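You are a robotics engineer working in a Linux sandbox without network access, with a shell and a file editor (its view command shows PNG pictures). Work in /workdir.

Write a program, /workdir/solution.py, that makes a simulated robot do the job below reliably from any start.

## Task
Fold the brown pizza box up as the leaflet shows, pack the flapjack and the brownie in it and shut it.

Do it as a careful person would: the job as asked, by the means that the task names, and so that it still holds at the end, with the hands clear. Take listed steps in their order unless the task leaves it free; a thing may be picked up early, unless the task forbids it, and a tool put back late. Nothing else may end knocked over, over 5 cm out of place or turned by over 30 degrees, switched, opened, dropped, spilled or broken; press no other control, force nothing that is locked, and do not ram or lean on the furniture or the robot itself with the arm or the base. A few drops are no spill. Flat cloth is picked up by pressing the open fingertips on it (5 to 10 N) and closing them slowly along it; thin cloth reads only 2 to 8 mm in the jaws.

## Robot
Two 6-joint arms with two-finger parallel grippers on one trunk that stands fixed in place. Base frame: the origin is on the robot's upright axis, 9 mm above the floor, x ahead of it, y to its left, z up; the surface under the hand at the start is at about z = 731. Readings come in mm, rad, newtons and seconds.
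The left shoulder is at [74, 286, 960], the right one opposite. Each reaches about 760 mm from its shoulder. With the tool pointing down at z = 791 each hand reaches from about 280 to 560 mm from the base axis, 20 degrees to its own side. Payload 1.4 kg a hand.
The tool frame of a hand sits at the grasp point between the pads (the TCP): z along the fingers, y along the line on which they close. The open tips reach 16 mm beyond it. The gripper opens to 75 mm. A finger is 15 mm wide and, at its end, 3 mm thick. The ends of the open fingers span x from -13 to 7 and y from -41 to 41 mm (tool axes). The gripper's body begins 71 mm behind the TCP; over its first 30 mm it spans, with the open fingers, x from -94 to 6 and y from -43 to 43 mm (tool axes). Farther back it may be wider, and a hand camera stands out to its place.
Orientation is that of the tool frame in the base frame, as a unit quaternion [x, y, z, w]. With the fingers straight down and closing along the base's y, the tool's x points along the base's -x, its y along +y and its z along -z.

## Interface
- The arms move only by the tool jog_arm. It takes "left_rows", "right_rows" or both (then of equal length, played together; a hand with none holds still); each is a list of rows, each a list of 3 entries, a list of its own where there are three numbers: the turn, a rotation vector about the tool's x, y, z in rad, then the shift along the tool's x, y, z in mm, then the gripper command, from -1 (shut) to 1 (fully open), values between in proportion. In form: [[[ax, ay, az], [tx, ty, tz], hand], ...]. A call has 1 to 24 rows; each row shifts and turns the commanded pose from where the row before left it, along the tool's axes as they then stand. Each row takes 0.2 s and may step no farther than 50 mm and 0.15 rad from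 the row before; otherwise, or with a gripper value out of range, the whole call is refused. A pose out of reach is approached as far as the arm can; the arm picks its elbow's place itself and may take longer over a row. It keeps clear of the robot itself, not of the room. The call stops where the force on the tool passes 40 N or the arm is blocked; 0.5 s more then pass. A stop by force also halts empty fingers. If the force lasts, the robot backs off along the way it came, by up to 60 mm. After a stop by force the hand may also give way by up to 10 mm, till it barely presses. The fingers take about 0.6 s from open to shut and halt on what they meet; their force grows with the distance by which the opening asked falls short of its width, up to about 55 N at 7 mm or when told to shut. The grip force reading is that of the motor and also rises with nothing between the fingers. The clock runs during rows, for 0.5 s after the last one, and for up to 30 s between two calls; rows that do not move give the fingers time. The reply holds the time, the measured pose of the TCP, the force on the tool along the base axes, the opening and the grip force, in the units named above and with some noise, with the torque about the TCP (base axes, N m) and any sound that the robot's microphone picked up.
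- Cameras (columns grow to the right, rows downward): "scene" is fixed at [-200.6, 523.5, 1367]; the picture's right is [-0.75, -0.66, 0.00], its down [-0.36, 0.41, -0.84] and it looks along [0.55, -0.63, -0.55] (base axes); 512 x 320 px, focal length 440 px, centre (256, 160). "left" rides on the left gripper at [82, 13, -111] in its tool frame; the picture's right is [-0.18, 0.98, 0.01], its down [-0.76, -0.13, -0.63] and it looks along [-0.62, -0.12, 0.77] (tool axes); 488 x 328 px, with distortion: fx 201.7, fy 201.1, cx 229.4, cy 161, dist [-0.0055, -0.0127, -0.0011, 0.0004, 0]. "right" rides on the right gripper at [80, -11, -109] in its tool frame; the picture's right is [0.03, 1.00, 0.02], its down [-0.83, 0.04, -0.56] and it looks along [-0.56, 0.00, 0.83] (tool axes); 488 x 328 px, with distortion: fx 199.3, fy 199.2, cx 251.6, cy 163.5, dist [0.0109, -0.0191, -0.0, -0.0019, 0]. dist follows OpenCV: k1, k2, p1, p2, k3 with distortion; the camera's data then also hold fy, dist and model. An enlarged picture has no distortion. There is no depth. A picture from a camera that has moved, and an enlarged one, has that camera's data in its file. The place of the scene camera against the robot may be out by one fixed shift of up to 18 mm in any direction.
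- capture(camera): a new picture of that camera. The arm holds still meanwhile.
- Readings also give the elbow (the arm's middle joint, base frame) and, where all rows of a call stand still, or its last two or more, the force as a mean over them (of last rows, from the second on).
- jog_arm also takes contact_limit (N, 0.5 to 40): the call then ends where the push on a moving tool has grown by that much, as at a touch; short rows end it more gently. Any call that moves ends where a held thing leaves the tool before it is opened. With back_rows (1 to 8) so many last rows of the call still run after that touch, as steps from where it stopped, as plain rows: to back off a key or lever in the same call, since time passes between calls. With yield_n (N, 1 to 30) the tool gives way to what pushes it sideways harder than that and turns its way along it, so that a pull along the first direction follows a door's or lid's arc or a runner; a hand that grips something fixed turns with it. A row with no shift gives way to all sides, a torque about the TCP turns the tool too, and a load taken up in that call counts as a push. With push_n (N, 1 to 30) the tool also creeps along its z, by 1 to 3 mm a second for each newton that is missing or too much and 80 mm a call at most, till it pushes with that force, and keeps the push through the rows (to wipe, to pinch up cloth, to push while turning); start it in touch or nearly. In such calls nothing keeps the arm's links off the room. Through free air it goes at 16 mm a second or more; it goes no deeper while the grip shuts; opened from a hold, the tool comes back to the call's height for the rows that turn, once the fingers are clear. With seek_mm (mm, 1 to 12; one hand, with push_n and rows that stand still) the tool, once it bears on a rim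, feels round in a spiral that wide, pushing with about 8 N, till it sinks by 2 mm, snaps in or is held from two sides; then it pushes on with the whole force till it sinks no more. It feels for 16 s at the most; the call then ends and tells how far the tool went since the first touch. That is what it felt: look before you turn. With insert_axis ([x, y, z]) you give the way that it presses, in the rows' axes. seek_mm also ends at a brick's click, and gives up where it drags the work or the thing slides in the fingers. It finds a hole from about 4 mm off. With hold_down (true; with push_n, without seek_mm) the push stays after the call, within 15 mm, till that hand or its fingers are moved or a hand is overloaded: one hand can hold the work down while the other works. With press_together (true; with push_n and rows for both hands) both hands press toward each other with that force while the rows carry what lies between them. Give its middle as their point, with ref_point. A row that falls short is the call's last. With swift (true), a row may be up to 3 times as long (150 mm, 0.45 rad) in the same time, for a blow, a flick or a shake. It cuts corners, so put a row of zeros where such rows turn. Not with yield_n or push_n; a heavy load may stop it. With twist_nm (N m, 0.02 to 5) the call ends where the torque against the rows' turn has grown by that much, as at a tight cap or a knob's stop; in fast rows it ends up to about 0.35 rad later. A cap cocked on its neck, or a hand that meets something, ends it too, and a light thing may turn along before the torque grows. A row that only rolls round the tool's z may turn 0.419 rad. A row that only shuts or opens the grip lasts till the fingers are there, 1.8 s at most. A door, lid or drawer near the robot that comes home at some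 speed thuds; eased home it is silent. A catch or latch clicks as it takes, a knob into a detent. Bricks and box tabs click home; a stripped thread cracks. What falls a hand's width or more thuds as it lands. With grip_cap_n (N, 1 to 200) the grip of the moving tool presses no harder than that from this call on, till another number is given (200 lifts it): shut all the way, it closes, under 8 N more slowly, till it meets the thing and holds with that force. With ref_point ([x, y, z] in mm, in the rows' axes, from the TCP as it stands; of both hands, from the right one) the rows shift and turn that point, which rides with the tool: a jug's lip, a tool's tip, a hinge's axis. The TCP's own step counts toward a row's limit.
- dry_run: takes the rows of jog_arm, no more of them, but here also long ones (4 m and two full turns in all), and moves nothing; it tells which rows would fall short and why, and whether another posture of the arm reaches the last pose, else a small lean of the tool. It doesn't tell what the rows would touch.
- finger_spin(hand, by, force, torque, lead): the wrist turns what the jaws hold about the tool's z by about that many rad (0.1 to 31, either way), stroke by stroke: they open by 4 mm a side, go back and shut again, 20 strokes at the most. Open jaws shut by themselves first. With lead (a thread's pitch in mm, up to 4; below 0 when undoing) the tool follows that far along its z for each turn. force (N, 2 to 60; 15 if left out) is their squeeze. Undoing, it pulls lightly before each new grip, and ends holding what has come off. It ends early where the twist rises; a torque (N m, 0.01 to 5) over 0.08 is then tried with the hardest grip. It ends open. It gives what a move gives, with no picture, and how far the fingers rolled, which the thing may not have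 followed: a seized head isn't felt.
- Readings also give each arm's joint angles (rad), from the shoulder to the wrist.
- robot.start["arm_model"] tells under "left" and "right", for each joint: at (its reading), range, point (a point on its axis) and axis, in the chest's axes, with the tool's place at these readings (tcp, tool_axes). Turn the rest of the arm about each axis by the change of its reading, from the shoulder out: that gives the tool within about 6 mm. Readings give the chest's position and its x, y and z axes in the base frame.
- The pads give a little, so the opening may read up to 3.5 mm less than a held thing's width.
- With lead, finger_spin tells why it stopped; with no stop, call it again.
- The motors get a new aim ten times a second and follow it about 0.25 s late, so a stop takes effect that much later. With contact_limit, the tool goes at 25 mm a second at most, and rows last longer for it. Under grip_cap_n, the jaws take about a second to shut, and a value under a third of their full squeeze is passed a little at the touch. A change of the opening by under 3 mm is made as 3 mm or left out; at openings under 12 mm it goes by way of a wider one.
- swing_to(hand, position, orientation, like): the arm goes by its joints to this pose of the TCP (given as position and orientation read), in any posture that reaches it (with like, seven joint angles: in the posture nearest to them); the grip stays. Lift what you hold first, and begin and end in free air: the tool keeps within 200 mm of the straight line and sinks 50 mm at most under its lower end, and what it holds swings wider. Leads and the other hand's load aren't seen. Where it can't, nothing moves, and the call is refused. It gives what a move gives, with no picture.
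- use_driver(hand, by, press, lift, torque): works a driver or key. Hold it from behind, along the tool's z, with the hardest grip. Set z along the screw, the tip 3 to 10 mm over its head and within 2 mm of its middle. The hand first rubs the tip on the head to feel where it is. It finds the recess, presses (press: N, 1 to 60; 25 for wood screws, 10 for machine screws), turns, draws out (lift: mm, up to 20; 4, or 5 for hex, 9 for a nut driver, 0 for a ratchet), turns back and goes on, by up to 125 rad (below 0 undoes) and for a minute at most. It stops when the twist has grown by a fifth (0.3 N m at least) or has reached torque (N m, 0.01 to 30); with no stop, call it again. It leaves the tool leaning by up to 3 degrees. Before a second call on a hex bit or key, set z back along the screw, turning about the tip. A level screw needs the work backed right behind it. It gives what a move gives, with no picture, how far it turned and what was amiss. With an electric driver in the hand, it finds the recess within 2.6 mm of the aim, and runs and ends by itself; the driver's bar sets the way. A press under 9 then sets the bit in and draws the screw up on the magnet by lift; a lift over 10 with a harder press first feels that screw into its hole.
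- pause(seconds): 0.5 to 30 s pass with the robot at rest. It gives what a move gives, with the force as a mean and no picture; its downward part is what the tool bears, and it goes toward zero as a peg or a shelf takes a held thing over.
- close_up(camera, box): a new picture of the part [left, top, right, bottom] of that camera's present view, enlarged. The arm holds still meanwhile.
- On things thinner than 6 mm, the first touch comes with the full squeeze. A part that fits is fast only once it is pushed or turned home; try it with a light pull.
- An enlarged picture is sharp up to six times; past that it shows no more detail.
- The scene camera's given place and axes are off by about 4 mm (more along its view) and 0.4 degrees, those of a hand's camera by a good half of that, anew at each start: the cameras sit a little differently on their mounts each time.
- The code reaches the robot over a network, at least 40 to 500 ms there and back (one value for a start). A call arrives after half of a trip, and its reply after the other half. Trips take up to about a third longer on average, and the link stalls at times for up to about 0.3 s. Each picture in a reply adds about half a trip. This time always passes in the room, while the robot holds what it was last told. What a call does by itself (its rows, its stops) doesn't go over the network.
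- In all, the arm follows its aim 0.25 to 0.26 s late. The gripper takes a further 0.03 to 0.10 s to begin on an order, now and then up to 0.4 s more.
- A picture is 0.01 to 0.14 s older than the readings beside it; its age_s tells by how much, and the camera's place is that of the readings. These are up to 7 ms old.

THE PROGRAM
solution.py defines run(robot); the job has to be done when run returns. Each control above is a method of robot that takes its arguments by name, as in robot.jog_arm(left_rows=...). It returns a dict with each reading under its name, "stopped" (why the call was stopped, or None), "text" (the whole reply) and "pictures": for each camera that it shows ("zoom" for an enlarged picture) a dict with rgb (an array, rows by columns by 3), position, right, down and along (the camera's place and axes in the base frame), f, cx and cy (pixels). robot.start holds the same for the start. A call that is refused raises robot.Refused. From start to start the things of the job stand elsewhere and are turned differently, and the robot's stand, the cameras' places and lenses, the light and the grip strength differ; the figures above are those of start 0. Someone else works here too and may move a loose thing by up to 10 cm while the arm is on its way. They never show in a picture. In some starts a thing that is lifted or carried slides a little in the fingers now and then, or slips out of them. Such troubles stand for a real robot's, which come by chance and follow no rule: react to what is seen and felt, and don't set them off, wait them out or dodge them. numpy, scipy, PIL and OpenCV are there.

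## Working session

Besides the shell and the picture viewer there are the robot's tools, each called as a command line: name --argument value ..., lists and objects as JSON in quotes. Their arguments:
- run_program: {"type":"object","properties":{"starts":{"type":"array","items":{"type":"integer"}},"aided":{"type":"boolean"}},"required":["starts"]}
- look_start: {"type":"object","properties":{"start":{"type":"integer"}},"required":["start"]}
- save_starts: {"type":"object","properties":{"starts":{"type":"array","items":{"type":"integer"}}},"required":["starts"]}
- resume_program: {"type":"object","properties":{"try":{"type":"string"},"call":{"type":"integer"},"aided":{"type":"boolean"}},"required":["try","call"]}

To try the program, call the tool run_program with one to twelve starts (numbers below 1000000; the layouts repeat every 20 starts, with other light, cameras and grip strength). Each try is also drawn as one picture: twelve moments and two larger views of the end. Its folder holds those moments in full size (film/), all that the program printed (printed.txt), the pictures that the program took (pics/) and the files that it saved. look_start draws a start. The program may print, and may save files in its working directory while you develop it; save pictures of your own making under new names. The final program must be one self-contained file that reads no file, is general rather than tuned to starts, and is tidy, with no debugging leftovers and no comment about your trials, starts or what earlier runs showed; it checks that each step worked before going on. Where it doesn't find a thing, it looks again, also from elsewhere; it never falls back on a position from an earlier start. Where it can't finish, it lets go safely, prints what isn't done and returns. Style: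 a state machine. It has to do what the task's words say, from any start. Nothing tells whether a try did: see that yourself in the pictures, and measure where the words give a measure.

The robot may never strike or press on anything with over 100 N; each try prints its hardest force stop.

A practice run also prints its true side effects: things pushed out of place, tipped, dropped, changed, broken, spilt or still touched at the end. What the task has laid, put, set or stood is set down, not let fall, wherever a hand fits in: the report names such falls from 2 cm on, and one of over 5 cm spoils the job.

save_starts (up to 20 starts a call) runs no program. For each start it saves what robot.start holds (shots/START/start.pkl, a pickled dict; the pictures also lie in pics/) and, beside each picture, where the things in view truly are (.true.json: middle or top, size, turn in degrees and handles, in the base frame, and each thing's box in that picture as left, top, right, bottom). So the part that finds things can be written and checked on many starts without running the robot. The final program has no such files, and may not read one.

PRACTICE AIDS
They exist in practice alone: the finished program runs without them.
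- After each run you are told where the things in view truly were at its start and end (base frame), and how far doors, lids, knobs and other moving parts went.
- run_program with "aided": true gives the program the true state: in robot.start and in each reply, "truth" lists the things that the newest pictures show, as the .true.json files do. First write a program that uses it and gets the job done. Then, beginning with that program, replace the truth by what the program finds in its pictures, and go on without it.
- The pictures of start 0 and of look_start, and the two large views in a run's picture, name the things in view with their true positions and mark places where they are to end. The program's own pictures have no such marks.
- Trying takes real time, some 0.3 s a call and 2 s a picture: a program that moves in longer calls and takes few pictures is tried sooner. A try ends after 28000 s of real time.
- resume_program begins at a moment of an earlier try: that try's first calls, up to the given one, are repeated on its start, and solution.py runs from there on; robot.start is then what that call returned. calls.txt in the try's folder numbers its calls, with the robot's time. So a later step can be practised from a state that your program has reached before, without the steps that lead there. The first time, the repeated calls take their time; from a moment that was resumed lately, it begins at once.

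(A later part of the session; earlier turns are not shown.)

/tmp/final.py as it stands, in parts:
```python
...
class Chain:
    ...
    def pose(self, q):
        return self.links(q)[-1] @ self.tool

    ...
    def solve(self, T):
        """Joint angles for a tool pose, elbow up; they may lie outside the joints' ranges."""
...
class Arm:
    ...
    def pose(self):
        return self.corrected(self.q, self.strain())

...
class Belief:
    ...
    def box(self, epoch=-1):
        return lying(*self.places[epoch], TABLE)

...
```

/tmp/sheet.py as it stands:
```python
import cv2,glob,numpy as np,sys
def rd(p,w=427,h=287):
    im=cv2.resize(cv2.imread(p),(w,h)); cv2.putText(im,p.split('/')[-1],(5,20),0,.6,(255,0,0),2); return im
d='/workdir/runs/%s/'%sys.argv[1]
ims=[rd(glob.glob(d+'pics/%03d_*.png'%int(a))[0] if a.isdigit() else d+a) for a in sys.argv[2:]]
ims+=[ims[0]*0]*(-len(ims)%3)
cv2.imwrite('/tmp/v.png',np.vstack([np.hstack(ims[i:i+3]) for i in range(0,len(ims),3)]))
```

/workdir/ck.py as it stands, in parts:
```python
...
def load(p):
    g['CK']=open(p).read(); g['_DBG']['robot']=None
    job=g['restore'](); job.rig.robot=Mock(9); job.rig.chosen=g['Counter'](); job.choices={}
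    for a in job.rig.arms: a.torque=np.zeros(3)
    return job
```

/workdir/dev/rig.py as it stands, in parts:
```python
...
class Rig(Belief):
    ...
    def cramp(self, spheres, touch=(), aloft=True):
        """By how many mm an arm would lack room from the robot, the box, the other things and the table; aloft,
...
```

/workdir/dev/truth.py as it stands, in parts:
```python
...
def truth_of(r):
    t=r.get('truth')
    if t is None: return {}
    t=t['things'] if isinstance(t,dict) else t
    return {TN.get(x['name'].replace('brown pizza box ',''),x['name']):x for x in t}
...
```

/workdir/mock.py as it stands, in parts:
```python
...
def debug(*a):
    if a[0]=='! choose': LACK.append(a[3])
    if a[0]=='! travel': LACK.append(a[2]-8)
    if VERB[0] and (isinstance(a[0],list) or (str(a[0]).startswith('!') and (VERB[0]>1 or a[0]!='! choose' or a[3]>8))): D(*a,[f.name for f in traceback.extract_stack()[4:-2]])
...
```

```bash
cd /workdir && ls runs/074_start109 | tr '\n' ' '; sed -n 1,117p dev/dbg.py; python3 /tmp/sheet.py 074_start109 1424 1427 1432 1488 1491 1494
```

```text
back_wall_1195.ck back_wall_1232.ck back_wall_1290.ck calls.txt debug.txt ears_364.ck ears_403.ck ears_450.ck ears_495.ck ears_534.ck ears_573.ck ears_614.ck film film.png free_90.ck front_wall_615.ck front_wall_662.ck front_wall_705.ck front_wall_760.ck inner_wall_761.ck inner_wall_796.ck inner_wall_891.ck lid_edges_1036.ck lid_edges_1098.ck lid_edges_1139.ck lid_edges_1194.ck lid_edges_892.ck lid_edges_929.ck lid_edges_995.ck log.pkl pack_1291.ck pack_1363.ck pack_1411.ck pack_1494.ck pack_1561.ck pack_1628.ck pics printed.txt rec00.pkl rec01.pkl rec02.pkl rec03.pkl rec04.pkl rec05.pkl rec06.pkl rec07.pkl rec08.pkl rec09.pkl rec10.pkl rec11.pkl shut_1661.ck shut_1765.ck shut_1767.ck shut_1769.ck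 shut_1771.ck shut_1773.ck shut_1775.ck shut_1777.ck shut_1779.ck shut_1781.ck shut_1783.ck shut_1785.ck shut_1787.ck shut_1789.ck sides_138.ck sides_197.ck sides_238.ck sides_307.ck sides_363.ck sides_91.ck sn0090.jpg sn0091.jpg sn0364.jpg sn0615.jpg sn0761.jpg sn0892.jpg sn1195.jpg sn1291.jpg sn1661.jpg sn1705.jpg sn1738.jpg solution.py from truth import *  #DEV
from viz import *  #DEV
from job import *  #DEV
import pickle, os, copy, time, zlib, base64, io, traceback
np.set_printoptions(precision=1, suppress=True, linewidth=200)
_DBG={'n':0,'txt':[],'robot':None,'rec':[],'base':0,'troubles':0}
CK=None; OPT={}
def now():
    R=_DBG['robot']; return _DBG['base']+len(R.log)-1 if R else 0
def debug(*a):
    _DBG['txt'].append(' '.join(map(str,('[%d]'%now(),)+a)))
    if _DBG['robot'] is None: print(_DBG['txt'][-1])
class Log:
    def __init__(s,robot): s.r=robot; s.start=robot.start; s.Refused=robot.Refused; s.log=[('start',{},robot.start)]; s.truth=truth_of(robot.start); s.t=0
    def __getattr__(s,n):
        if n.startswith('__'): raise AttributeError(n)
        def f(**k):
            if len(s.log)>1 and time.time()-s.log[1][2]['wall']>OPT.get('wall',4200): raise Stop
            r=getattr(s.r,n)(**k)
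            if n=='dry_run': s.dry=r['text']
            s.log.append((n,k,{**r,'pictures':{},'wall':time.time(),'cpu':time.process_time()})); s.truth=truth_of(r) or s.truth; s.t=r.get('time_s',s.t); return r
        return f
def _strip(o):
    if isinstance(o,dict): return {k:(np.zeros_like(v) if k=='rgb' else _strip(v)) for k,v in o.items()}
    return o
class _P(pickle.Pickler):
    def persistent_id(s,o):
        if isinstance(o,Log): return 'robot'
        if callable(o) and hasattr(o,'__name__') and globals().get(o.__name__) is o and o.__module__==Log.__module__: return o.__name__
class _U(pickle.Unpickler):
    def persistent_load(s,p): return _DBG['robot'] if p=='robot' else globals()[p]
def save(state,name):
    R=_DBG['robot']
    if R is None: return
    f=io.BytesIO(); _P(f).dump((state,_strip(R.start),now(),_DBG.get('B0')))
    open('%s_%d.ck'%(name,now()),'wb').write(base64.b64encode(zlib.compress(f.getvalue())))
def restore():
    R=_DBG['robot']
    if CK is None: return None
    state,start,_DBG['base'],_DBG['B0']=_U(io.BytesIO(zlib.decompress(base64.b64decode(CK)))).load()
    if R: R.start=start
    return state
class Stop(Exception): pass
def turn_begins(job):
    R=_DBG['robot']; name=job.STATES[job.state][0]
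    debug('==',name,job.turns,'t=%.0f'%(R.t if R else 0))
    if job.rig.things: save(job,name)
    if job.turns>OPT.get('turns',99): raise Stop
    if OPT.get('skip') and job.turns>dict(sides=12,ears=10,front_wall=7,inner_wall=8,lid_edges=13,back_wall=5,pack=6,shut=4).get(name,99):
        debug('! SKIP')
        if name in('shut','sides'): raise Stop
        job.state+=1; job.turns=1
def stage_done(job):
    snap(job.rig,(0,-60,30),300,job.STATES[job.state-1][0])
    if job.STATES[job.state-1][0]==OPT.get('until'): raise Stop
def troubled(e):
    debug('! TROUBLE',str(e)[:200],[f.name for f in traceback.extract_tb(e.__traceback__)[1:]]); _DBG['troubles']+=1
    if _DBG['troubles']>OPT.get('troubles',6): raise Stop
def run(robot):
    robot=_DBG['robot']=Log(robot)
    try: main(robot)
    except Stop: pass
    finally:
        L=robot.log; debug('end t=%.0f wall=%.0f cpu=%.0f'%(robot.t,time.time()-L[min(1,len(L)-1)][2].get('wall',0),time.process_time()))
        pickle.dump(L,open('log.pkl','wb')); open('debug.txt','w').write('\n'.join(_DBG['txt'])+'\n')
        for k in range(0,len(_DBG['rec']),16): pickle.dump(_DBG['rec'][k:k+16],open('rec%02d.pkl'%(k//16),'wb'))
def main(robot):
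    job=restore() or Job(robot)
    if 'only' in OPT: job.STATES=[s for s in Job.STATES if s[0] in OPT['only'].split(',')]
    if CK: job.turns=0; job.rig.worked=list(getattr(job.rig,'worked',[])); job.choices={}; job.rig.chosen=Counter()
    if not hasattr(job.rig,'locked'): job.rig.lock(LOCKED if job.state>5 else {})
    if 'do' in OPT: exec(OPT['do'])
    job.run()
def truth():
    R=_DBG['robot']; t=R.truth if R else {}
    return true_box(t) if 'floor' in t else (None,{n:x['now'] for n,x in t.items() if 'now' in x})
def record(rig,picture,*args,kind='box'):
    R=_DBG['robot']; P={k:v for k,v in picture.items() if k not in('log','free','drawn','bars')}
    _DBG['rec'].append(dict(kind=kind,call=now(),picture=P,args=copy.deepcopy([tuple(a) if isinstance(a,Block) else a for a in args]),truth=R.truth,box=rig.box()))
def place_of(B): return np.r_[B[:2,3],np.degrees(np.arctan2(B[1,0],B[0,0]))]
def report(rig,arm,picture,f):
    B,ang=truth(); _DBG.setdefault('ang',{}).update(ang)
    debug('look',arm.side[0],'%d/%.2f'%(len(f.match),f.match.mean() if len(f.match) else 0),'%.2f'%f.weakest,'d',np.degrees(np.linalg.norm(f.shift[:3])).round(1),np.linalg.norm(f.shift[3:]).round(1),place_of(rig.box()).round(),'' if B is None else (place_of(B)-place_of(rig.box())).round())
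def shape_report(rig,views):
    ang=_DBG['ang']; _DBG['rec'].append(dict(kind='shape',call=now(),views=[({k:v for k,v in p.items() if k not in('log','free','drawn')},c) for p,_,c in views],ang=dict(ang),found=dict(rig.angles),worked=rig.worked))
    debug('seen',place_of(rig.box()).round(),' '.join('%s %.0f(%.0f)'%(n,a,ang.get(n,np.nan)) for n,a in rig.angles.items() if n in rig.worked or abs(a-ang.get(n,a))>5 or abs(a-_DBG.get('was',{}).get(n,a))>5)); _DBG['was']=dict(rig.angles)
def bar_error(rig,top):
    t=_DBG['robot'].truth; B=truth()[0]; B=_DBG['Bl']=_DBG.get('Bl') if B is None else B
    E=[]
    for n in ('flapjack','brownie'):
        if n in t and B is not None:
            d=inverse(inverse(rig.box())@top)@inverse(B)@lying(*t[n]['centre'][:2],np.radians(t[n]['yaw']),t[n]['centre'][2]+10)
            E.append((np.linalg.norm(d[:3,3]),n,np.r_[d[:3,3],(place_of(d)[2]+90)%180-90]))
    return '%s %s'%min(E)[1:] if E else ''
def snap(rig,P,w=60,tag=''):
    if not _DBG['robot']: return
    s=rig.robot.start['pictures']['scene']; P=apply(rig.box(),P); c=apply(inverse(camera_frame(s)),P)
    x,y=to_pixels(s,c); w=w*s['f']/c[2]
    try: r=rig.robot.close_up(camera='scene',box=[max(0,int(x-w)),max(0,int(y-w*.625)),min(512,int(x+w)),min(320,int(y+w*.625))])
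    except rig.robot.Refused: return
    im=r['pictures']['zoom']['rgb'][...,::-1]; im=(255*(im/255.)**.8).astype('uint8'); cv2.putText(im,'%d %s'%(now(),tag),(5,20),0,.6,(255,0,0),2); cv2.imwrite('sn%04d.jpg'%now(),im)
def tell(rig,tag='',arm=None):
    if not _DBG['robot']: return
    B,ang=truth(); o=[watch(rig)]
    if B is not None: o+=['box',(place_of(B)-place_of(rig.box())).round(),'tilt',_DBG['robot'].truth['floor'].get('tilt')]
    if arm is not None:
        I=inverse(rig.box()); o+=['tip',apply(I@arm.pose(),TIP),'err',apply(I@arm.pose(),TIP)-apply(I@arm.goal(),TIP),'F',(I[:3,:3]@arm.force).round(),'w',arm.width]
    debug(tag,*o)
def gauge(rig,arm,stance):
    if not _DBG['robot']: return ''
    return '%s/%.0f/%.0f/%.0f'%(watch(rig),arm.width,rig.robot.log[-1][2][arm.side+'_gripper_force'],stance.axes()[:3,0]@arm.force)
def watch(rig):
    if not _DBG['robot']: return ''
    ang=truth()[1]; names=list(rig.worked)
    if 'top' in names: names+=['side+','side-','front ear+','front ear-']
    if 'lid' in names: names+=['wing+','wing-']
    return ' '.join(('%.1f' if OPT.get('fine') else '%.0f')%ang.get(n,np.nan) for n in names)
```

View /tmp/v.png

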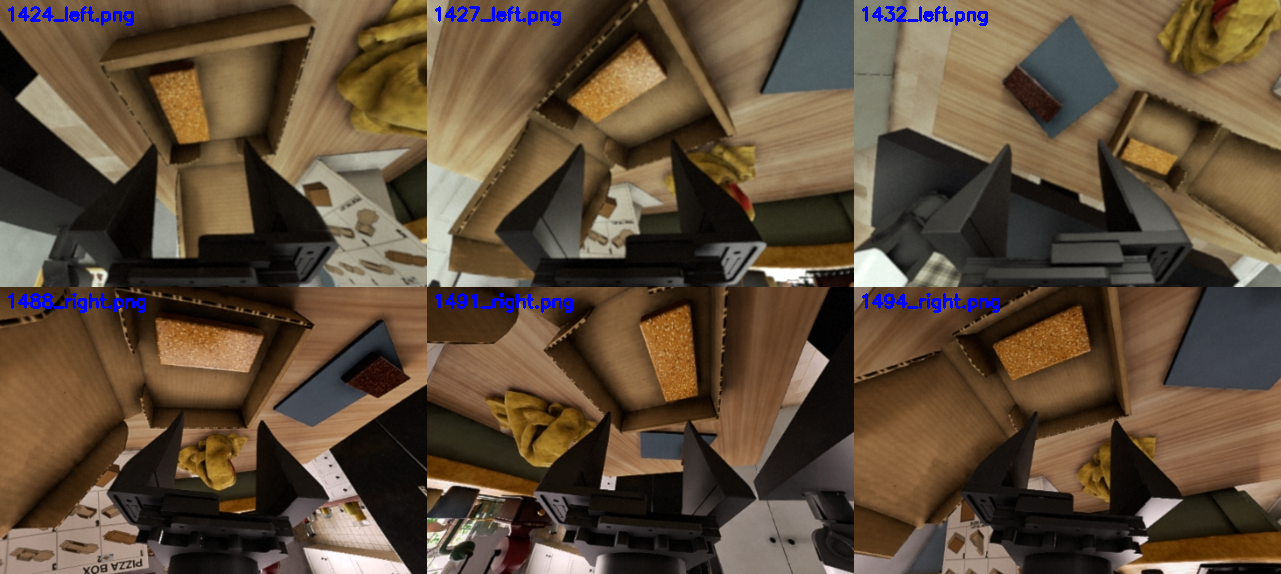

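```bash
cd /workdir && cat > /tmp/lm.py <<'E'
import re,glob,sys,collections,numpy as np
H=collections.defaultdict(list)
for d in sorted(glob.glob('runs/07[0124]_start*/debug.txt')):
    st=None; last=[]
    for l in open(d):
        m=re.match(r'\[(\d+)\] == (\w+)',l)
        if m: st=m[2]
        m=re.match(r'\[(\d+)\] look (\w) (\d+)/([\d.]+) ([\d.]+)',l)
        if m: last.append((int(m[1]),float(m[4]),float(m[5]),int(m[3])))
        m=re.match(r'\[(\d+)\] seen',l)
        if m:
            ok=[x for x in last[-4:] if x[1]>=.38 and x[2]>=.28 and x[3]>=16][-2:]
            if ok: H[st].append((max(x[1] for x in ok),d.split('/')[1],m[1],[x[1] for x in ok]))
            last=[]
for s,v in H.items():
    a=np.array([x[0] for x in v]); print(s,len(a),np.percentile(a,[0,1,5,25,50]).round(2))
    for x in sorted(v)[:6]:
        if x[0]<.52: print('   ',x)
E
python3 /tmp/lm.py
```

```text
sides 276 [0.41 0.43 0.49 0.55 0.6 ]
    (0.41, '070_start43', '362', [0.41, 0.41])
    (0.42, '070_start28', '93', [0.42, 0.42])
    (0.42, '070_start43', '436', [0.42, 0.39])
    (0.43, '070_start43', '98', [0.41, 0.43])
    (0.45, '070_start26', '229', [0.45, 0.45])
    (0.45, '070_start26', '333', [0.45, 0.43])
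ears 221 [0.47 0.49 0.53 0.57 0.62]
    (0.47, '070_start43', '564', [0.47, 0.47])
    (0.48, '070_start43', '513', [0.48, 0.47])
    (0.49, '070_start43', '478', [0.49, 0.47])
    (0.49, '074_start108', '593', [0.49, 0.48])
    (0.5, '071_start58', '836', [0.49, 0.5])
    (0.51, '074_start107', '638', [0.51, 0.51])
front_wall 138 [0.52 0.53 0.54 0.59 0.64]
inner_wall 136 [0.47 0.5  0.55 0.59 0.63]
    (0.47, '070_start26', '807', [0.44, 0.47])
    (0.49, '070_start26', '778', [0.49, 0.49])
lid_edges 360 [0.5  0.52 0.56 0.62 0.66]
    (0.5, '070_start43', '1329', [0.49, 0.5])
    (0.51, '070_start26', '1004', [0.51, 0.43])
back_wall 76 [0.62 0.62 0.67 0.71 0.76]
pack 111 [0.41 0.52 0.64 0.7  0.74]
    (0.41, '074_start109', '1435', [0.4, 0.41])
    (0.51, '070_start49', '1431', [0.44, 0.51])
shut 43 [0.56 0.59 0.72 0.78 0.82]
free 10 [0.55 0.55 0.55 0.58 0.6 ]
```

```bash
cd /workdir && cat > /tmp/lm2.py <<'E'
import re,glob,sys,collections,numpy as np
n=0;low=[]
for d in sorted(glob.glob('runs/07[0124]_start*/debug.txt')):
    st=None; acc=[]
    for l in open(d):
        m=re.match(r'\[(\d+)\] == (\w+)',l)
        if m: st=m[2]
        m=re.match(r'\[(\d+)\] look (\w) (\d+)/([\d.]+) ([\d.]+)',l)
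        if m and float(m[4])>=.38 and float(m[5])>=.28 and int(m[3])>=16:
            if len(acc)>6:
                n+=1; r=float(m[4])/np.median(acc[-6:])
                if r<.76: low.append((round(r,2),d.split('/')[1],st,l.strip()))
            acc.append(float(m[4]))
print(n,len(low))
for x in sorted(low): print(*x)
E
python3 /tmp/lm2.py
```

```text
4435 32
0.59 074_start109 pack [1427] look r 99/0.40 0.35 d 5.0 11.8 [365. -83.   5.]
0.61 074_start109 pack [1435] look r 86/0.41 0.40 d 0.3 1.7 [375. -96.  -0.]
0.65 071_start41 shut [1607] look l 31/0.44 0.36 d 0.5 2.6 [365. -23.  -2.] [ 8. -2.  2.]
0.65 071_start59 sides [86] look r 100/0.49 0.37 d 0.2 1.1 [ 306. -136.  -39.] [-8. -2. -0.]
0.66 070_start28 sides [87] look r 128/0.38 0.28 d 0.2 0.7 [ 343. -187.  -26.] [10. -2. -0.]
0.68 070_start49 pack [1425] look r 111/0.44 0.29 d 5.1 12.0 [362. -59.   4.] [-31.  11.  -5.]
0.68 071_start56 front_wall [499] look r 135/0.45 0.36 d 3.6 9.7 [ 377. -198.    6.] [ 7. -2.  4.]
0.69 071_start42 lid_edges [3360] look r 78/0.42 0.33 d 7.3 18.0 [354. -85.   6.] [-2. -5.  9.]
0.69 071_start59 sides [113] look r 117/0.52 0.47 d 0.4 1.2 [ 309. -139.  -39.] [-9. -2. -0.]
0.7 070_start45 front_wall [729] look l 89/0.49 0.36 d 0.6 2.7 [ 382. -163.    6.] [2. 3. 0.]
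0.7 072_start25 inner_wall [801] look r 72/0.43 0.33 d 1.1 1.7 [ 383. -158.    5.] [4. 3. 0.]
0.7 074_start109 ears [573] look l 156/0.44 0.39 d 0.5 0.9 [ 391. -166.    2.]
0.71 072_start59 sides [118] look r 118/0.53 0.49 d 0.1 2.2 [ 310. -139.  -39.] [-10.  -1.  -1.]
0.71 072_start59 sides [93] look r 93/0.53 0.42 d 0.3 1.1 [ 306. -136.  -39.] [-8. -2. -0.]
0.72 070_start28 sides [90] look r 100/0.42 0.31 d 0.2 0.3 [ 343. -187.  -26.] [10. -2. -0.]
0.72 070_start28 sides [93] look r 110/0.42 0.30 d 0.3 1.1 [ 343. -187.  -26.] [10. -2. -0.]
0.73 070_start45 survey [49] look l 72/0.48 0.45 d 0.8 5.6 [ 390. -178.   10.] [3. 4. 0.]
0.73 071_start56 front_wall [534] look r 126/0.47 0.39 d 0.2 2.9 [ 388. -199.   10.] [-4.  1.  0.]
0.73 071_start59 front_wall [573] look r 143/0.49 0.42 d 0.1 4.0 [ 383. -154.    7.] [-7. -5. -0.]
0.74 070_start43 lid_edges [1630] look r 114/0.40 0.33 d 0.3 1.8 [ 360. -103.    0.] [-1.  4.  0.]
0.74 070_start49 front_wall [687] look l 85/0.48 0.34 d 0.6 4.5 [ 386. -168.   -1.] [-4.  4.  0.]
0.74 070_start49 pack [1501] look r 106/0.42 0.40 d 0.2 11.2 [366. -52.  -1.] [-35.   4.  -0.]
0.74 071_start41 shut [1602] look r 54/0.52 0.41 d 4.0 22.1 [368. -26.   2.] [ 4.  0. -3.]
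0.74 072_start25 shut [2647] look r 60/0.58 0.57 d 0.5 3.5 [374. -39.   5.] [2. 3. 0.]
0.74 072_start39 inner_wall [897] look r 90/0.51 0.44 d 0.8 3.6 [ 399. -107.    3.] [-8. -0.  0.]
0.74 074_start105 inner_wall [853] look r 128/0.48 0.40 d 0.2 1.5 [ 376. -160.    6.]
0.74 074_start108 inner_wall [839] look l 109/0.44 0.39 d 0.4 1.7 [370. -81.   4.]
0.75 070_start45 front_wall [673] look l 132/0.54 0.46 d 0.2 1.9 [ 380. -163.    6.] [4. 3. 0.]
0.75 074_start109 survey [57] look l 161/0.49 0.46 d 0.4 11.4 [ 367. -168.   -7.]
0.76 070_start45 front_wall [726] look l 117/0.53 0.46 d 0.4 4.0 [ 380. -164.    6.] [4. 4. 0.]
0.76 070_start49 ears [502] look l 146/0.49 0.41 d 0.2 2.1 [ 381. -168.   -2.] [-2.  3. -0.]
0.76 074_start111 lid_edges [1024] look r 59/0.44 0.41 d 0.4 1.2 [365. -78.   6.]
```

```bash
cd /workdir && cat dev/clear.py; sed -n '1405,1440p' runs/074_start109/calls.txt | cut -c1-150; awk -F'[][]' '$2>=1330 && $2<=1440' runs/070_start49/debug.txt | cut -c1-200
```

```text
from box import *  #DEV
from scipy.spatial.distance import cdist
from collections import namedtuple

Block = namedtuple("Block", "pose half")
TRUNK = [Block(frame(origin=(0, 0, 840)), (150, 440, 25)),
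         Block(frame(origin=(70, 300, 920)), (25, 25, 65)), Block(frame(origin=(70, -300, 920)), (25, 25, 65))]


def beads(a, b, radius_a, radius_b=None):
    """Spheres (x, y, z, radius) in a row from a to b."""
    radius_b = radius_a if radius_b is None else radius_b
    count = int(np.linalg.norm(np.subtract(b, a)) / (0.5 * (radius_a + radius_b) + 3)) + 2
    return np.linspace([*a, radius_a], [*b, radius_b], count)


FINGER = np.vstack([
    beads((4.5, 1.3, 14.7), (3, 3, -14), 1.3, 3), beads((-4.5, 1.3, 14.7), (-48, 4, -30), 1.3, 4),
    beads((-48, 4, -30), (-88, 6, -54), 4, 6), beads((3, 3, -14), (3, 3, -56), 3),
    beads((3, 3.5, -14), (2, 20, -56), 3, 4), beads((-12, 3.3, -8), (-25, 12, -50), 3.3, 12),
    beads((0, 18, -62), (-88, 10, -62), 7)])
PALM = np.vstack([beads((x, -33, -80), (x, 33, -80), 14) for x in (-7, -32, -57, -82)]
                 + [beads((-44, 0, -110), (-44, 0, -175), 31)])


def arm_spheres(arm, q, opening):
    """The fingers, and the rest of the hand and arm, as spheres at these joint readings."""
    T, chain = arm.corrected(q), arm.chain
    lens = arm.lens[:3, 3] - 11 * arm.lens[:3, 2]
    finger = FINGER + [0, opening / 2, 0, 0]
    hand = np.vstack([finger, finger * [1, -1, 1, 1], PALM, beads((-15, 0, lens[2]), lens, 6), [[*lens, 17]]])
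    hand[:, :3] = apply(T, hand[:, :3])
    moved = chain.links(q)
    elbow, wrist, motor = (apply(moved[j], chain.points[j]) + arm.errors[3:6] for j in (2, 3, 4))
    motor += moved[4][:3, :3] @ [-20, 0, 0]
    return np.vstack([hand, beads(elbow, wrist, 42), [[*motor, 38]]])


def panel_gaps(spheres, frames):
    """For each panel, the distance from it of each sphere (box axes)."""
    gaps = {}
    for name, T in frames.items():
        local = apply(inverse(T), spheres[:, :3])
        beside = np.maximum((local[:, :2] @ HULLS[name][:, :2].T + HULLS[name][:, 2]).max(1), 0)
        gaps[name] = np.hypot(beside, np.maximum(np.abs(local[:, 2] - CARD / 2) - CARD / 2, 0)) - spheres[:, 3]
    return gaps


def sphere_gap(some, others):
    return (cdist(some[:, :3], others[:, :3]) - some[:, 3:] - others[:, 3]).min()


def block_gap(spheres, block):
    """The least distance of some spheres or points from a block."""
    out = np.abs(apply(inverse(block.pose), spheres[:, :3])) - block.half
    return (np.linalg.norm(np.maximum(out, 0), axis=1) + np.minimum(out.max(1), 0) - spheres[:, 3:].sum(1)).min()


def trunk_lack(spheres):
    """How much too near the spheres are to the shoulders and to the shelf that these stand on."""
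    return 1.5 * (40 - min(block_gap(spheres, block) for block in TRUNK))
1405 2166.1 s dry_run
1406 2167.1 s jog_arm
1407 2167.2 s dry_run
1408 2169.0 s jog_arm
1409 2169.2 s dry_run
1410 2172.3 s jog_arm
1411 2174.9 s pause
1412 2176.9 s jog_arm
1413 2177.8 s swing_to
1414 2178.6 s swing_to
1415 2179.4 s swing_to
1416 2179.7 s dry_run
1417 2185.1 s jog_arm
1418 2185.2 s dry_run
1419 2186.6 s jog_arm
1420 2186.9 s dry_run
1421 2192.3 s jog_arm
1422 2192.4 s dry_run
1423 2193.4 s jog_arm
1424 2193.6 s capture
1425 2193.9 s dry_run
1426 2197.5 s jog_arm
1427 2197.6 s capture
1428 2198.2 s dry_run
1429 2202.8 s jog_arm
1430 2202.9 s capture
1431 2203.2 s dry_run
1432 2208.6 s jog_arm
1433 2208.7 s dry_run
1434 2210.9 s jog_arm
1435 2211.0 s capture
1436 2212.7 s dry_run
1437 2218.1 s jog_arm
1438 2218.2 s dry_run
1439 2221.6 s jog_arm
1440 2221.7 s dry_run
[1330] follow 3 [ 4.7  1.9 -0.6] [3.9 0.7 5.2] [0.1 0. ] 43 24 99 nan
[1332] follow 4 [5.4 2.2 0.1] [0.7 1.2 5.2] [0.1 0. ] 60 24 99 nan
[1334] follow 5 [5.5 2.5 0.7] [-1.9  1.9  5.2] [0.  0.1] 77 21 99 nan
[1336] follow 6 [5.1 3.  1.4] [-0.1  2.4  4.9] [0.  0.2] 88 8 99 nan
[1350] look l 73/0.56 0.49 d 0.3 5.5 [361. -60.   4.] [-2.  2. -1.]
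[1355] look l 56/0.74 0.67 d 0.3 3.4 [362. -57.   4.] [-2. -1. -1.]
[1355] seen [362. -59.   4.] top 90(82) inner 90(98) back 42(42) lid 17(19) flap 52(57) wing- 113(100)
[1355] == back_wall 3 t=2043
[1356] == pack 1 t=2043
[1369] bar [341.9 214.3] 0.26 brownie [-2.4  4.   0.7  1. ]
[1372] bar [424.3 165.1] 0.41 flapjack [2.5 2.1 0.6 0.3]
[1375] bar [423.3 165.9] 0.79 flapjack [2.  0.9 0.2 0.4]
[1381] bar [342.  214.4] 0.29 brownie [-2.5  4.1  0.7  1. ]
[1398] bar [340.6 211.4] 0.3 brownie [0.8 3.5 0.5 1.2]
[1404] bar [340.6 211.6] 0.29 brownie [0.5 3.5 0.5 1.4]
[1407] bar [559.7 -85.2] 0.34 flapjack [272.5 -92.9   7.2 -61.5]
[1412] bar [555.1 -36.8] 0.32 flapjack [167.8 176.9   7.3  -0.6]
[1412] ! TROUBLE one bar is not to be seen ['pack', 'find_bars']
[1412] == pack 2 t=2151
[1413] ! reset left [ -1. -24. -53.  42.  -9.   7.]
[1414] ! reset left [ 1. -2. -0.  2. -0. -0.]
[1415] ! reset right [  3. -32.  14.  19.  10.   7.]
[1425] look r 111/0.44 0.29 d 5.1 12.0 [362. -59.   4.] [-31.  11.  -5.]
[1428] look r 103/0.38 0.14 d 0.4 1.8 [367. -51.  -1.] [-36.   3.  -0.]
[1431] look r 82/0.51 0.40 d 0.3 2.6 [367. -51.  -1.] [-36.   3.  -0.]
[1431] seen [366. -52.  -1.] top 90(82) inner 90(98) flap 45(57) back ear+ 89(85) wing+ 117(99) back ear- 89(85) wing- 93(100)
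```

```bash
cd /workdir && cat > /tmp/w.py <<'E'
import pickle,sys,numpy as np
sys.path.insert(0,'dev')
from truth import *
np.set_printoptions(precision=2,suppress=True,linewidth=200)
L=pickle.load(open('runs/%s/log.pkl'%sys.argv[1],'rb'))
for i in range(int(sys.argv[2]),int(sys.argv[3])):
    n,k,r=L[i]
    if n=='dry_run': continue
    t=truth_of(r) or {}
    f=t.get('floor')
    print(i,n,[x for x in k if 'rows' in x] or k.get('hand',''),None if not f else (np.round(f['centre']),round(f['yaw'])),'R',r.get('right_position'),'L',r.get('left_position'),r.get('right_wrist_force'),r.get('heard'))
E
python3 /tmp/w.py 070_start49 1395 1428; python3 /tmp/w.py 074_start109 1408 1428
```

```text
1395 capture  (array([360., -58., 742.]), -176) R None L None None None
1397 jog_arm ['left_rows'] (array([360., -58., 742.]), -176) R [340.8, -370.7, 1003.0] L [335.3, 199.5, 844.7] [5.9, -2.9, 2.5] None
1398 capture  (array([360., -58., 742.]), -176) R None L None None None
1400 jog_arm ['left_rows'] (array([360., -58., 742.]), -176) R [340.8, -370.7, 1003.0] L [374.4, 36.0, 908.5] [6.3, -3.1, 2.7] None
1401 capture  (array([360., -58., 742.]), -176) R None L None None None
1403 jog_arm ['left_rows'] (array([360., -58., 742.]), -176) R [340.8, -370.7, 1003.0] L [331.0, 190.7, 844.9] [6.8, -2.9, 2.7] None
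1404 capture  (array([360., -58., 742.]), -176) R None L None None None
1406 jog_arm ['left_rows'] (array([360., -58., 742.]), -176) R [340.8, -370.7, 1003.0] L [494.2, -34.3, 843.7] [6.4, -3.5, 2.9] None
1407 capture  (array([360., -58., 742.]), -176) R None L None None None
1409 jog_arm ['left_rows'] (array([360., -58., 742.]), -176) R [340.8, -370.7, 1003.0] L [440.4, -9.3, 829.3] [5.7, -2.4, 2.8] None
1411 jog_arm ['left_rows'] (array([360., -58., 742.]), -176) R [340.8, -370.7, 1003.0] L [458.5, -51.2, 833.4] [5.5, -3.2, 3.4] None
1412 capture  (array([360., -58., 742.]), -176) R None L None None None
1413 jog_arm ['left_rows'] (array([360., -58., 742.]), -176) R [340.8, -370.7, 1003.0] L [449.2, -55.4, 853.4] [6.1, -2.9, 2.7] None
1414 swing_to left (array([360., -58., 742.]), -176) R [340.8, -370.7, 1003.0] L [449.6, -55.0, 852.4] [5.9, -2.8, 3.0] None
1415 swing_to left (array([360., -58., 742.]), -176) R [340.8, -370.7, 1003.0] L [449.9, -54.6, 852.3] [5.2, -2.2, 2.7] None
1416 swing_to right (array([360., -58., 742.]), -176) R [341.0, -370.8, 1002.9] L [449.9, -54.6, 852.3] [0.5, -0.6, 0.5] None
1418 jog_arm ['left_rows'] (array([360., -58., 742.]), -176) R [341.1, -370.8, 1002.9] L [401.0, 325.0, 987.5] [-0.3, 0.2, 0.5] None
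1420 jog_arm ['left_rows'] (array([360., -58., 742.]), -176) R [341.1, -370.8, 1002.9] L [338.6, 370.5, 1005.7] [-0.1, -0.1, 0.0] None
1422 jog_arm ['right_rows'] (array([331., -48., 742.]), 179) R [322.4, -81.7, 869.5] L [338.6, 370.5, 1005.7] [6.4, 3.8, -1.1] None
1424 jog_arm ['right_rows'] (array([331., -48., 742.]), 179) R [323.5, -80.7, 869.3] L [338.6, 370.5, 1005.7] [6.8, 3.5, -0.4] None
1425 capture  (array([331., -48., 742.]), 179) R None L None None None
1427 jog_arm ['right_rows'] (array([331., -48., 742.]), 179) R [325.5, -96.4, 865.2] L [338.6, 370.5, 1005.7] [-4.2, -4.4, -0.7] None
1408 jog_arm ['left_rows'] None R [337.3, -370.1, 1006.2] L [336.8, 222.3, 770.6] [5.6, -3.2, 2.3] None
1410 jog_arm ['left_rows'] None R [337.5, -370.1, 1006.1] L [338.9, 222.1, 827.1] [-0.5, 1.0, 0.5] None
1411 pause  None R [337.6, -370.1, 1006.1] L [338.9, 222.1, 827.1] [-0.1, -0.1, -0.1] None
1412 jog_arm ['left_rows'] None R [337.6, -370.1, 1006.1] L [338.0, 225.8, 856.0] [-0.4, -0.2, -0.8] None
1413 swing_to left None R [337.6, -370.1, 1006.1] L [337.7, 225.5, 855.6] [0.4, -0.3, 1.2] None
1414 swing_to left None R [337.6, -370.1, 1006.1] L [337.7, 225.4, 855.6] [0.1, -0.1, 0.7] None
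1415 swing_to right None R [337.6, -370.1, 1006.1] L [337.7, 225.4, 855.6] [1.2, 0.1, 0.9] None
1417 jog_arm ['left_rows'] None R [337.6, -370.1, 1006.1] L [338.5, 367.3, 999.7] [-0.1, 0.1, 0.1] None
1419 jog_arm ['left_rows'] None R [337.6, -370.1, 1006.1] L [337.0, 370.5, 1005.8] [0.5, -0.5, 0.1] None
1421 jog_arm ['right_rows'] None R [325.6, -96.5, 870.8] L [336.9, 370.5, 1005.8] [5.8, 2.5, -0.5] None
1423 jog_arm ['right_rows'] None R [326.4, -96.1, 871.2] L [336.9, 370.5, 1005.8] [6.1, 3.5, 0.2] None
1424 capture  None R None L None None None
1426 jog_arm ['right_rows'] None R [326.1, -113.8, 865.6] L [336.9, 370.5, 1005.8] [-4.6, -3.4, -1.2] None
1427 capture  None R None L None None None
```

```bash
cd /workdir && cat ck.py; cat dev/arm.py
```

```text
"""load(path) -> job from a checkpoint, with the mock's physics"""
from mock import *
def load(p):
    g['CK']=open(p).read(); g['_DBG']['robot']=None
    job=g['restore'](); job.rig.robot=Mock(9); job.rig.chosen=g['Counter'](); job.choices={}
    for a in job.rig.arms: a.torque=np.zeros(3)
    return job
from box import *  #DEV

FULL_OPEN = 75.0
DRAG = np.array([7, 21, 15, 13, 15, 15]) * 1e-3         # rad by which friction lets each joint trail
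STIFFNESS = np.array([80, 80, 80, 10, 10, 10]) * 1e3    # N mm / rad
TIP = np.array([0.0, 0.0, 16.0])
UP = np.array([0.0, 0.0, 1.0])

# An arm's unknown errors: foot turn and shift, joint zeros, sag under weight, play, hand turn and shift.
ERROR_MEAN = np.r_[0, -0.02, 0, 0, 0, 0, [0] * 6, 0.008, 0, 0.008, 0.015, 0.003, [0.001] * 5, [0] * 6]
ERROR_SPREAD = np.r_[[0.008] * 3, [12] * 3, 0.015, 0.02, 0.02, 0.05, 0.03, 0.07, 0.015, 0.015, 0.015, 0.02,
                     [0.001] * 6, [0.005] * 3, [1.5] * 3]


class Trouble(Exception):
    """A step did not work."""


class OutOfReach(Trouble):
    """The robot can't make a move."""


class Way:
    """A waypoint: true hand pose, opening, force to press with at a point of the hand, mm per row, the only
    standing panels and things that may be touched (None: any panel), and whether the box is no obstacle at all."""

    def __init__(self, pose, opening=None, push=(0, 0, 0), step=20.0, at=TIP, touch=None, on_box=False):
        self.pose, self.opening, self.step, self.at, self.touch, self.on_box = pose, opening, step, at, touch, on_box
        self.push = np.r_[push, np.cross(pose[:3, :3] @ (at - TIP), push)]


class Arm:
    """One arm: what it was told, what it reads, and where its hand truly is."""

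    def __init__(self, side, start):
        self.side = side
        self.chain = Chain(start["arm_model"][side], np.array(start["chest position"]))
        self.errors = ERROR_MEAN.copy()
        self.aim = np.array(start["arm_model"][side]["at"])[JOINTS]
        self.opening, self.push, self.lead = FULL_OPEN, np.zeros(6), np.zeros(6)
        self.holding = False
        self.read(start)
        self.wanted = self.q.copy()
        self.mount = inverse(self.chain.pose(self.aim)) @ camera_frame(start["pictures"][side])
        self.lens = self.mount.copy()

    def read(self, reply):
        q = np.array(reply[self.side + "_joint angles"])[JOINTS]
        J = self.chain.jacobian(q)[:3]
        miss = np.array(reply[self.side + "_position"]) - self.chain.pose(q)[:3, 3]
        self.q = q + J.T @ np.linalg.solve(J @ J.T + 4e4 * np.eye(3), miss)
        self.width = reply[self.side + "_gripper_width"]
        self.force = np.array(reply.get(self.side + "_mean force", reply[self.side + "_wrist_force"]))
        self.torque = 1000 * np.array(reply[self.side + "_torque"])

    def let_be(self):
        """Takes the place that the arm has got to as the one that it was told."""
        self.aim, self.wanted, self.push, self.lead = self.q.copy(), self.q.copy(), np.zeros(6), np.zeros(6)

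    def back_drag(self, q):
        """The friction against turning each joint backward; the shoulder then lifts the arm's weight."""
        reach = np.linalg.norm((self.chain.pose(q)[:3, 3] - self.chain.points[0])[:2])
        return np.r_[DRAG[0], 0.003 + 6e-5 * reach, DRAG[2:]]

    def strain(self):
        """To which side of its play each joint is drawn, from -1 to 1."""
        return np.clip((self.aim - self.q) / DRAG, -1, 1)

    def corrected(self, q, strain=0.0, slopes=False):
        """True hand pose at these joint readings; with slopes, also its change (hand axes) with each error."""
        e, chain = self.errors, self.chain
        lever = -chain.jacobian(q, (-44, 0, -90))[2] / [1, 400, 300, 100, 100, 1]
        bends = np.hstack([np.eye(6), np.diag(lever)[:, 1:5], -np.eye(6) * strain])
        true = q + bends @ e[6:22]
        R = turn(e[:3])
        T = frame(R, e[3:6] + chain.points[1] - R @ chain.points[1]) @ chain.pose(true) @ frame(turn(e[22:25]), e[25:])
        if not slopes:
            return T
        J = chain.jacobian(true)
        back = T[:3, :3].T
        foot = np.block([[back, np.zeros((3, 3))], [back @ np.cross(np.eye(3), T[:3, 3] - chain.points[1]).T, back]])
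        return T, np.hstack([foot, np.vstack([back @ R @ J[3:], back @ R @ J[:3]]) @ bends, np.eye(6)])

    def pose(self):
        return self.corrected(self.q, self.strain())

    def goal(self):
        """The pose that was last asked for."""
        return self.corrected(self.wanted)

    def joints_for(self, pose):
        read = pose
        for _ in range(3):
            q = self.chain.solve(read)
            read = self.chain.pose(q) @ inverse(self.corrected(q)) @ pose
        return self.chain.solve(read)

    def press_angles(self, q, push):
        return self.chain.jacobian(q, TIP).T @ push / STIFFNESS

    def lines(self, ways):
        """Steps (joints, opening, push) along straight lines through the waypoints."""
        T, opening, push, steps = self.goal(), self.opening, self.push, []
        for way in ways:
            to_open = opening if way.opening is None else way.opening
            swing = np.linalg.norm(turn_vector(T[:3, :3].T @ way.pose[:3, :3]))
            length = max(np.linalg.norm(way.pose[:3, 3] - T[:3, 3]), 100 * swing, abs(to_open - opening) / 2,
                         2 * np.linalg.norm((way.push - push)[:3]))
            count = max(1, int(np.ceil(max(length / way.step, swing / 0.09) - 1e-3)))
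            for share in np.arange(1, count + 1) / count:
                steps.append((self.joints_for(blend(T, way.pose, share)), opening + share * (to_open - opening),
                              push + share * (way.push - push)))
            T, opening, push = way.pose, to_open, way.push
        return steps

    def sweep(self, route, opening=FULL_OPEN):
        """Steps along straight lines of the joints, eased at both ends."""
        legs = (np.abs(np.diff(route, axis=0)) / [0.06, 0.06, 0.06, 0.08, 0.08, 0.09]).max(1) + 1e-6
        count = int(legs.sum()) + 2
        gone = legs.sum() * (1 - np.cos(np.pi * np.arange(1, count + 1) / count)) / 2
        joints = np.array([np.interp(gone, np.r_[0, legs.cumsum()], angles) for angles in np.transpose(route)])
        return [(q, opening, np.zeros(6)) for q in joints.T]

    def aims(self, steps):
        """What to tell the joints and the fingers for these steps; each joint is led by what friction takes back."""
        aims = []
        for q, opening, push in steps:
            self.lead = np.clip(self.lead + 5 * (q - self.wanted), -0.95 * self.back_drag(q), 0.95 * DRAG)
            self.wanted, self.opening, self.push = q, opening, push
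            aims.append((q + self.lead + self.press_angles(q, push), opening))
        return aims

    def trimmed_aim(self):
        """An aim that takes up what each joint still lacks."""
        lack = self.wanted - self.q + self.errors[16:22] * self.strain()
        drag = np.where(lack > 0, DRAG, self.back_drag(self.q))
        lead = np.sign(lack) * np.clip((self.aim - self.q) * np.sign(lack), 0.75 * drag, 1.6 * drag)
        self.lead = np.where(np.abs(lack) > 0.0012, lead, self.aim - self.wanted)
        return self.wanted + self.lead, self.opening

    def spaced(self, aims):
        """The aims within the joints' ranges, with more between those that lie over a row apart."""
        spaced, A = [], self.chain.pose(self.aim)
        for aim, opening in aims:
            aim = self.chain.clipped(aim)
            B = self.chain.pose(aim)
            spin, shift = np.linalg.norm(twist(inverse(A) @ B).reshape(2, 3), axis=1)
            count = int(max(shift / 48, spin / 0.145)) + 1
            spaced += [(self.chain.solve(blend(A, B, i / count)), opening) for i in range(1, count)] + [(aim, opening)]
            A = B
        return spaced

    def row(self, aim, opening):
        step = twist(inverse(self.chain.pose(self.aim)) @ self.chain.pose(aim))
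        self.aim = aim
        return [step[:3].tolist(), step[3:].tolist(), float(np.clip(2 * opening / FULL_OPEN - 1, -1, 1))]
```

```bash
cd /workdir && export OMP_NUM_THREADS=1 && cat > /tmp/tr.py <<'E'
import sys,pickle
sys.path.insert(0,'/workdir')
from ck import *
np.set_printoptions(precision=2,suppress=True,linewidth=200)
def chk(run,ck,c0,c1,side):
    job=load('runs/%s/%s.ck'%(run,ck)); rig=job.rig; arm=getattr(rig,side)
    L=pickle.load(open('runs/%s/log.pkl'%run,'rb'))
    q0=np.array(L[c0][2][side+'_joint angles'])[g['JOINTS']]
    T=arm.chain.pose(q0); qs=[q0]
    for c in c1:
        for r in L[c][1][side+'_rows']:
            T=T@g['frame'](g['turn'](r[0]),r[1]); qs.append(arm.chain.solve(T))
    print({k:round(v) for k,v in rig.angles.items()})
    for i,q in enumerate(qs):
        s=g['arm_spheres'](arm,q,75); c=rig.cramp(s)
        loc=np.c_[g['apply'](g['inverse'](rig.box()),s[:,:3]),s[:,3]]
        gaps=g['panel_gaps'](loc,g['panel_frames'](rig.angles)); n=min(gaps,key=lambda n:gaps[n].min())
        print(i,q,round(c),n,round(gaps[n].min()),gaps[n].argmin(),len(s),loc[gaps[n].argmin()])
chk('074_start109','pack_1411',1419,[1421,1423],'right')
E
python3 /tmp/tr.py
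```

```text
{'front': 90, 'top': 90, 'inner': 90, 'back': 53, 'lid': 5, 'flap': 63, 'side+': 90, 'front ear+': 90, 'back ear+': 85, 'wing+': 100, 'side-': 90, 'front ear-': 90, 'back ear-': 87, 'wing-': 84}
0 [-0.25  0.1   1.61  1.3   1.57  0.  ] 0 flap 62 0 165 [ -46.67 -249.5   249.76    1.3 ]
1 [-0.25  0.12  1.59  1.29  1.57 -0.  ] 0 flap 63 0 165 [ -38.84 -252.33  247.42    1.3 ]
2 [-0.25  0.14  1.57  1.28  1.57 -0.  ] 0 flap 65 0 165 [ -32.47 -254.58  246.76    1.3 ]
3 [-0.25  0.17  1.54  1.27  1.57 -0.  ] 0 flap 67 0 165 [ -23.23 -257.85  245.58    1.3 ]
4 [-0.25  0.21  1.5   1.26  1.57 -0.  ] 0 flap 70 0 165 [ -10.56 -262.32  243.64    1.3 ]
5 [-0.21  0.23  1.49  1.24  1.56  0.04] 0 flap 57 0 165 [   1.02 -249.12  241.51    1.3 ]
6 [-0.15  0.23  1.53  1.23  1.55  0.09] 0 flap 32 0 165 [   1.99 -224.8   231.99    1.3 ]
7 [-0.09  0.23  1.54  1.21  1.55  0.15] 0 flap 9 0 165 [   8.36 -200.38  228.85    1.3 ]
8 [-0.01  0.23  1.56  1.19  1.54  0.21] 0 flap 15 7 165 [  22.05 -174.46  227.07    1.3 ]
9 [0.07 0.23 1.57 1.16 1.54 0.28] 0 flap 19 60 165 [   3.28 -218.82  217.06    1.3 ]
10 [0.15 0.24 1.59 1.14 1.54 0.35] 19 flap -1 69 165 [  18.97 -190.04  222.3     1.75]
11 [0.24 0.24 1.6  1.11 1.53 0.42] 0 flap 29 72 165 [  25.72 -159.51  229.94    2.42]
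12 [0.33 0.24 1.62 1.09 1.53 0.5 ] 0 flap 55 107 165 [  11.8  -133.71  251.95    8.52]
13 [0.42 0.24 1.64 1.06 1.53 0.57] 0 flap 81 109 165 [   5.58 -106.78  263.3    12.  ]
14 [0.5  0.24 1.65 1.04 1.52 0.64] 0 flap 108 109 165 [ -4.83 -75.58 257.76  12.  ]
15 [0.55 0.23 1.7  0.99 1.52 0.68] 0 wing- 122 60 165 [-27.61 -35.8  185.68   1.3 ]
16 [0.55 0.19 1.78 0.9  1.52 0.68] 0 wing- 117 103 165 [-42.87 -65.91 242.21   4.  ]
17 [0.55 0.18 1.85 0.82 1.52 0.69] 0 wing- 107 103 165 [-44.73 -66.99 226.4    4.  ]
18 [0.55 0.17 1.92 0.75 1.52 0.69] 0 wing- 98 103 165 [-47.22 -68.36 212.3    4.  ]
19 [0.55 0.16 1.98 0.68 1.52 0.69] 0 wing- 90 103 165 [-50.02 -69.87 200.14   4.  ]
20 [0.55 0.16 2.02 0.63 1.52 0.69] 0 wing- 83 103 165 [-52.82 -71.36 190.06   4.  ]
21 [0.55 0.15 2.06 0.58 1.52 0.69] 0 wing- 77 103 165 [-55.34 -72.69 182.16   4.  ]
22 [0.55 0.15 2.09 0.55 1.52 0.69] 0 wing- 73 103 165 [-57.32 -73.73 176.5    4.  ]
23 [0.55 0.15 2.11 0.53 1.52 0.69] 0 wing- 70 103 165 [-58.59 -74.39 173.09   4.  ]
24 [0.55 0.15 2.12 0.53 1.52 0.69] 0 wing- 69 103 165 [-59.03 -74.62 171.96   4.  ]
25 [0.55 0.15 2.12 0.53 1.52 0.69] 0 wing- 69 103 165 [-59.03 -74.62 171.96   4.  ]
26 [0.55 0.15 2.12 0.53 1.52 0.69] 0 wing- 69 103 165 [-59.03 -74.62 171.96   4.  ]
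```

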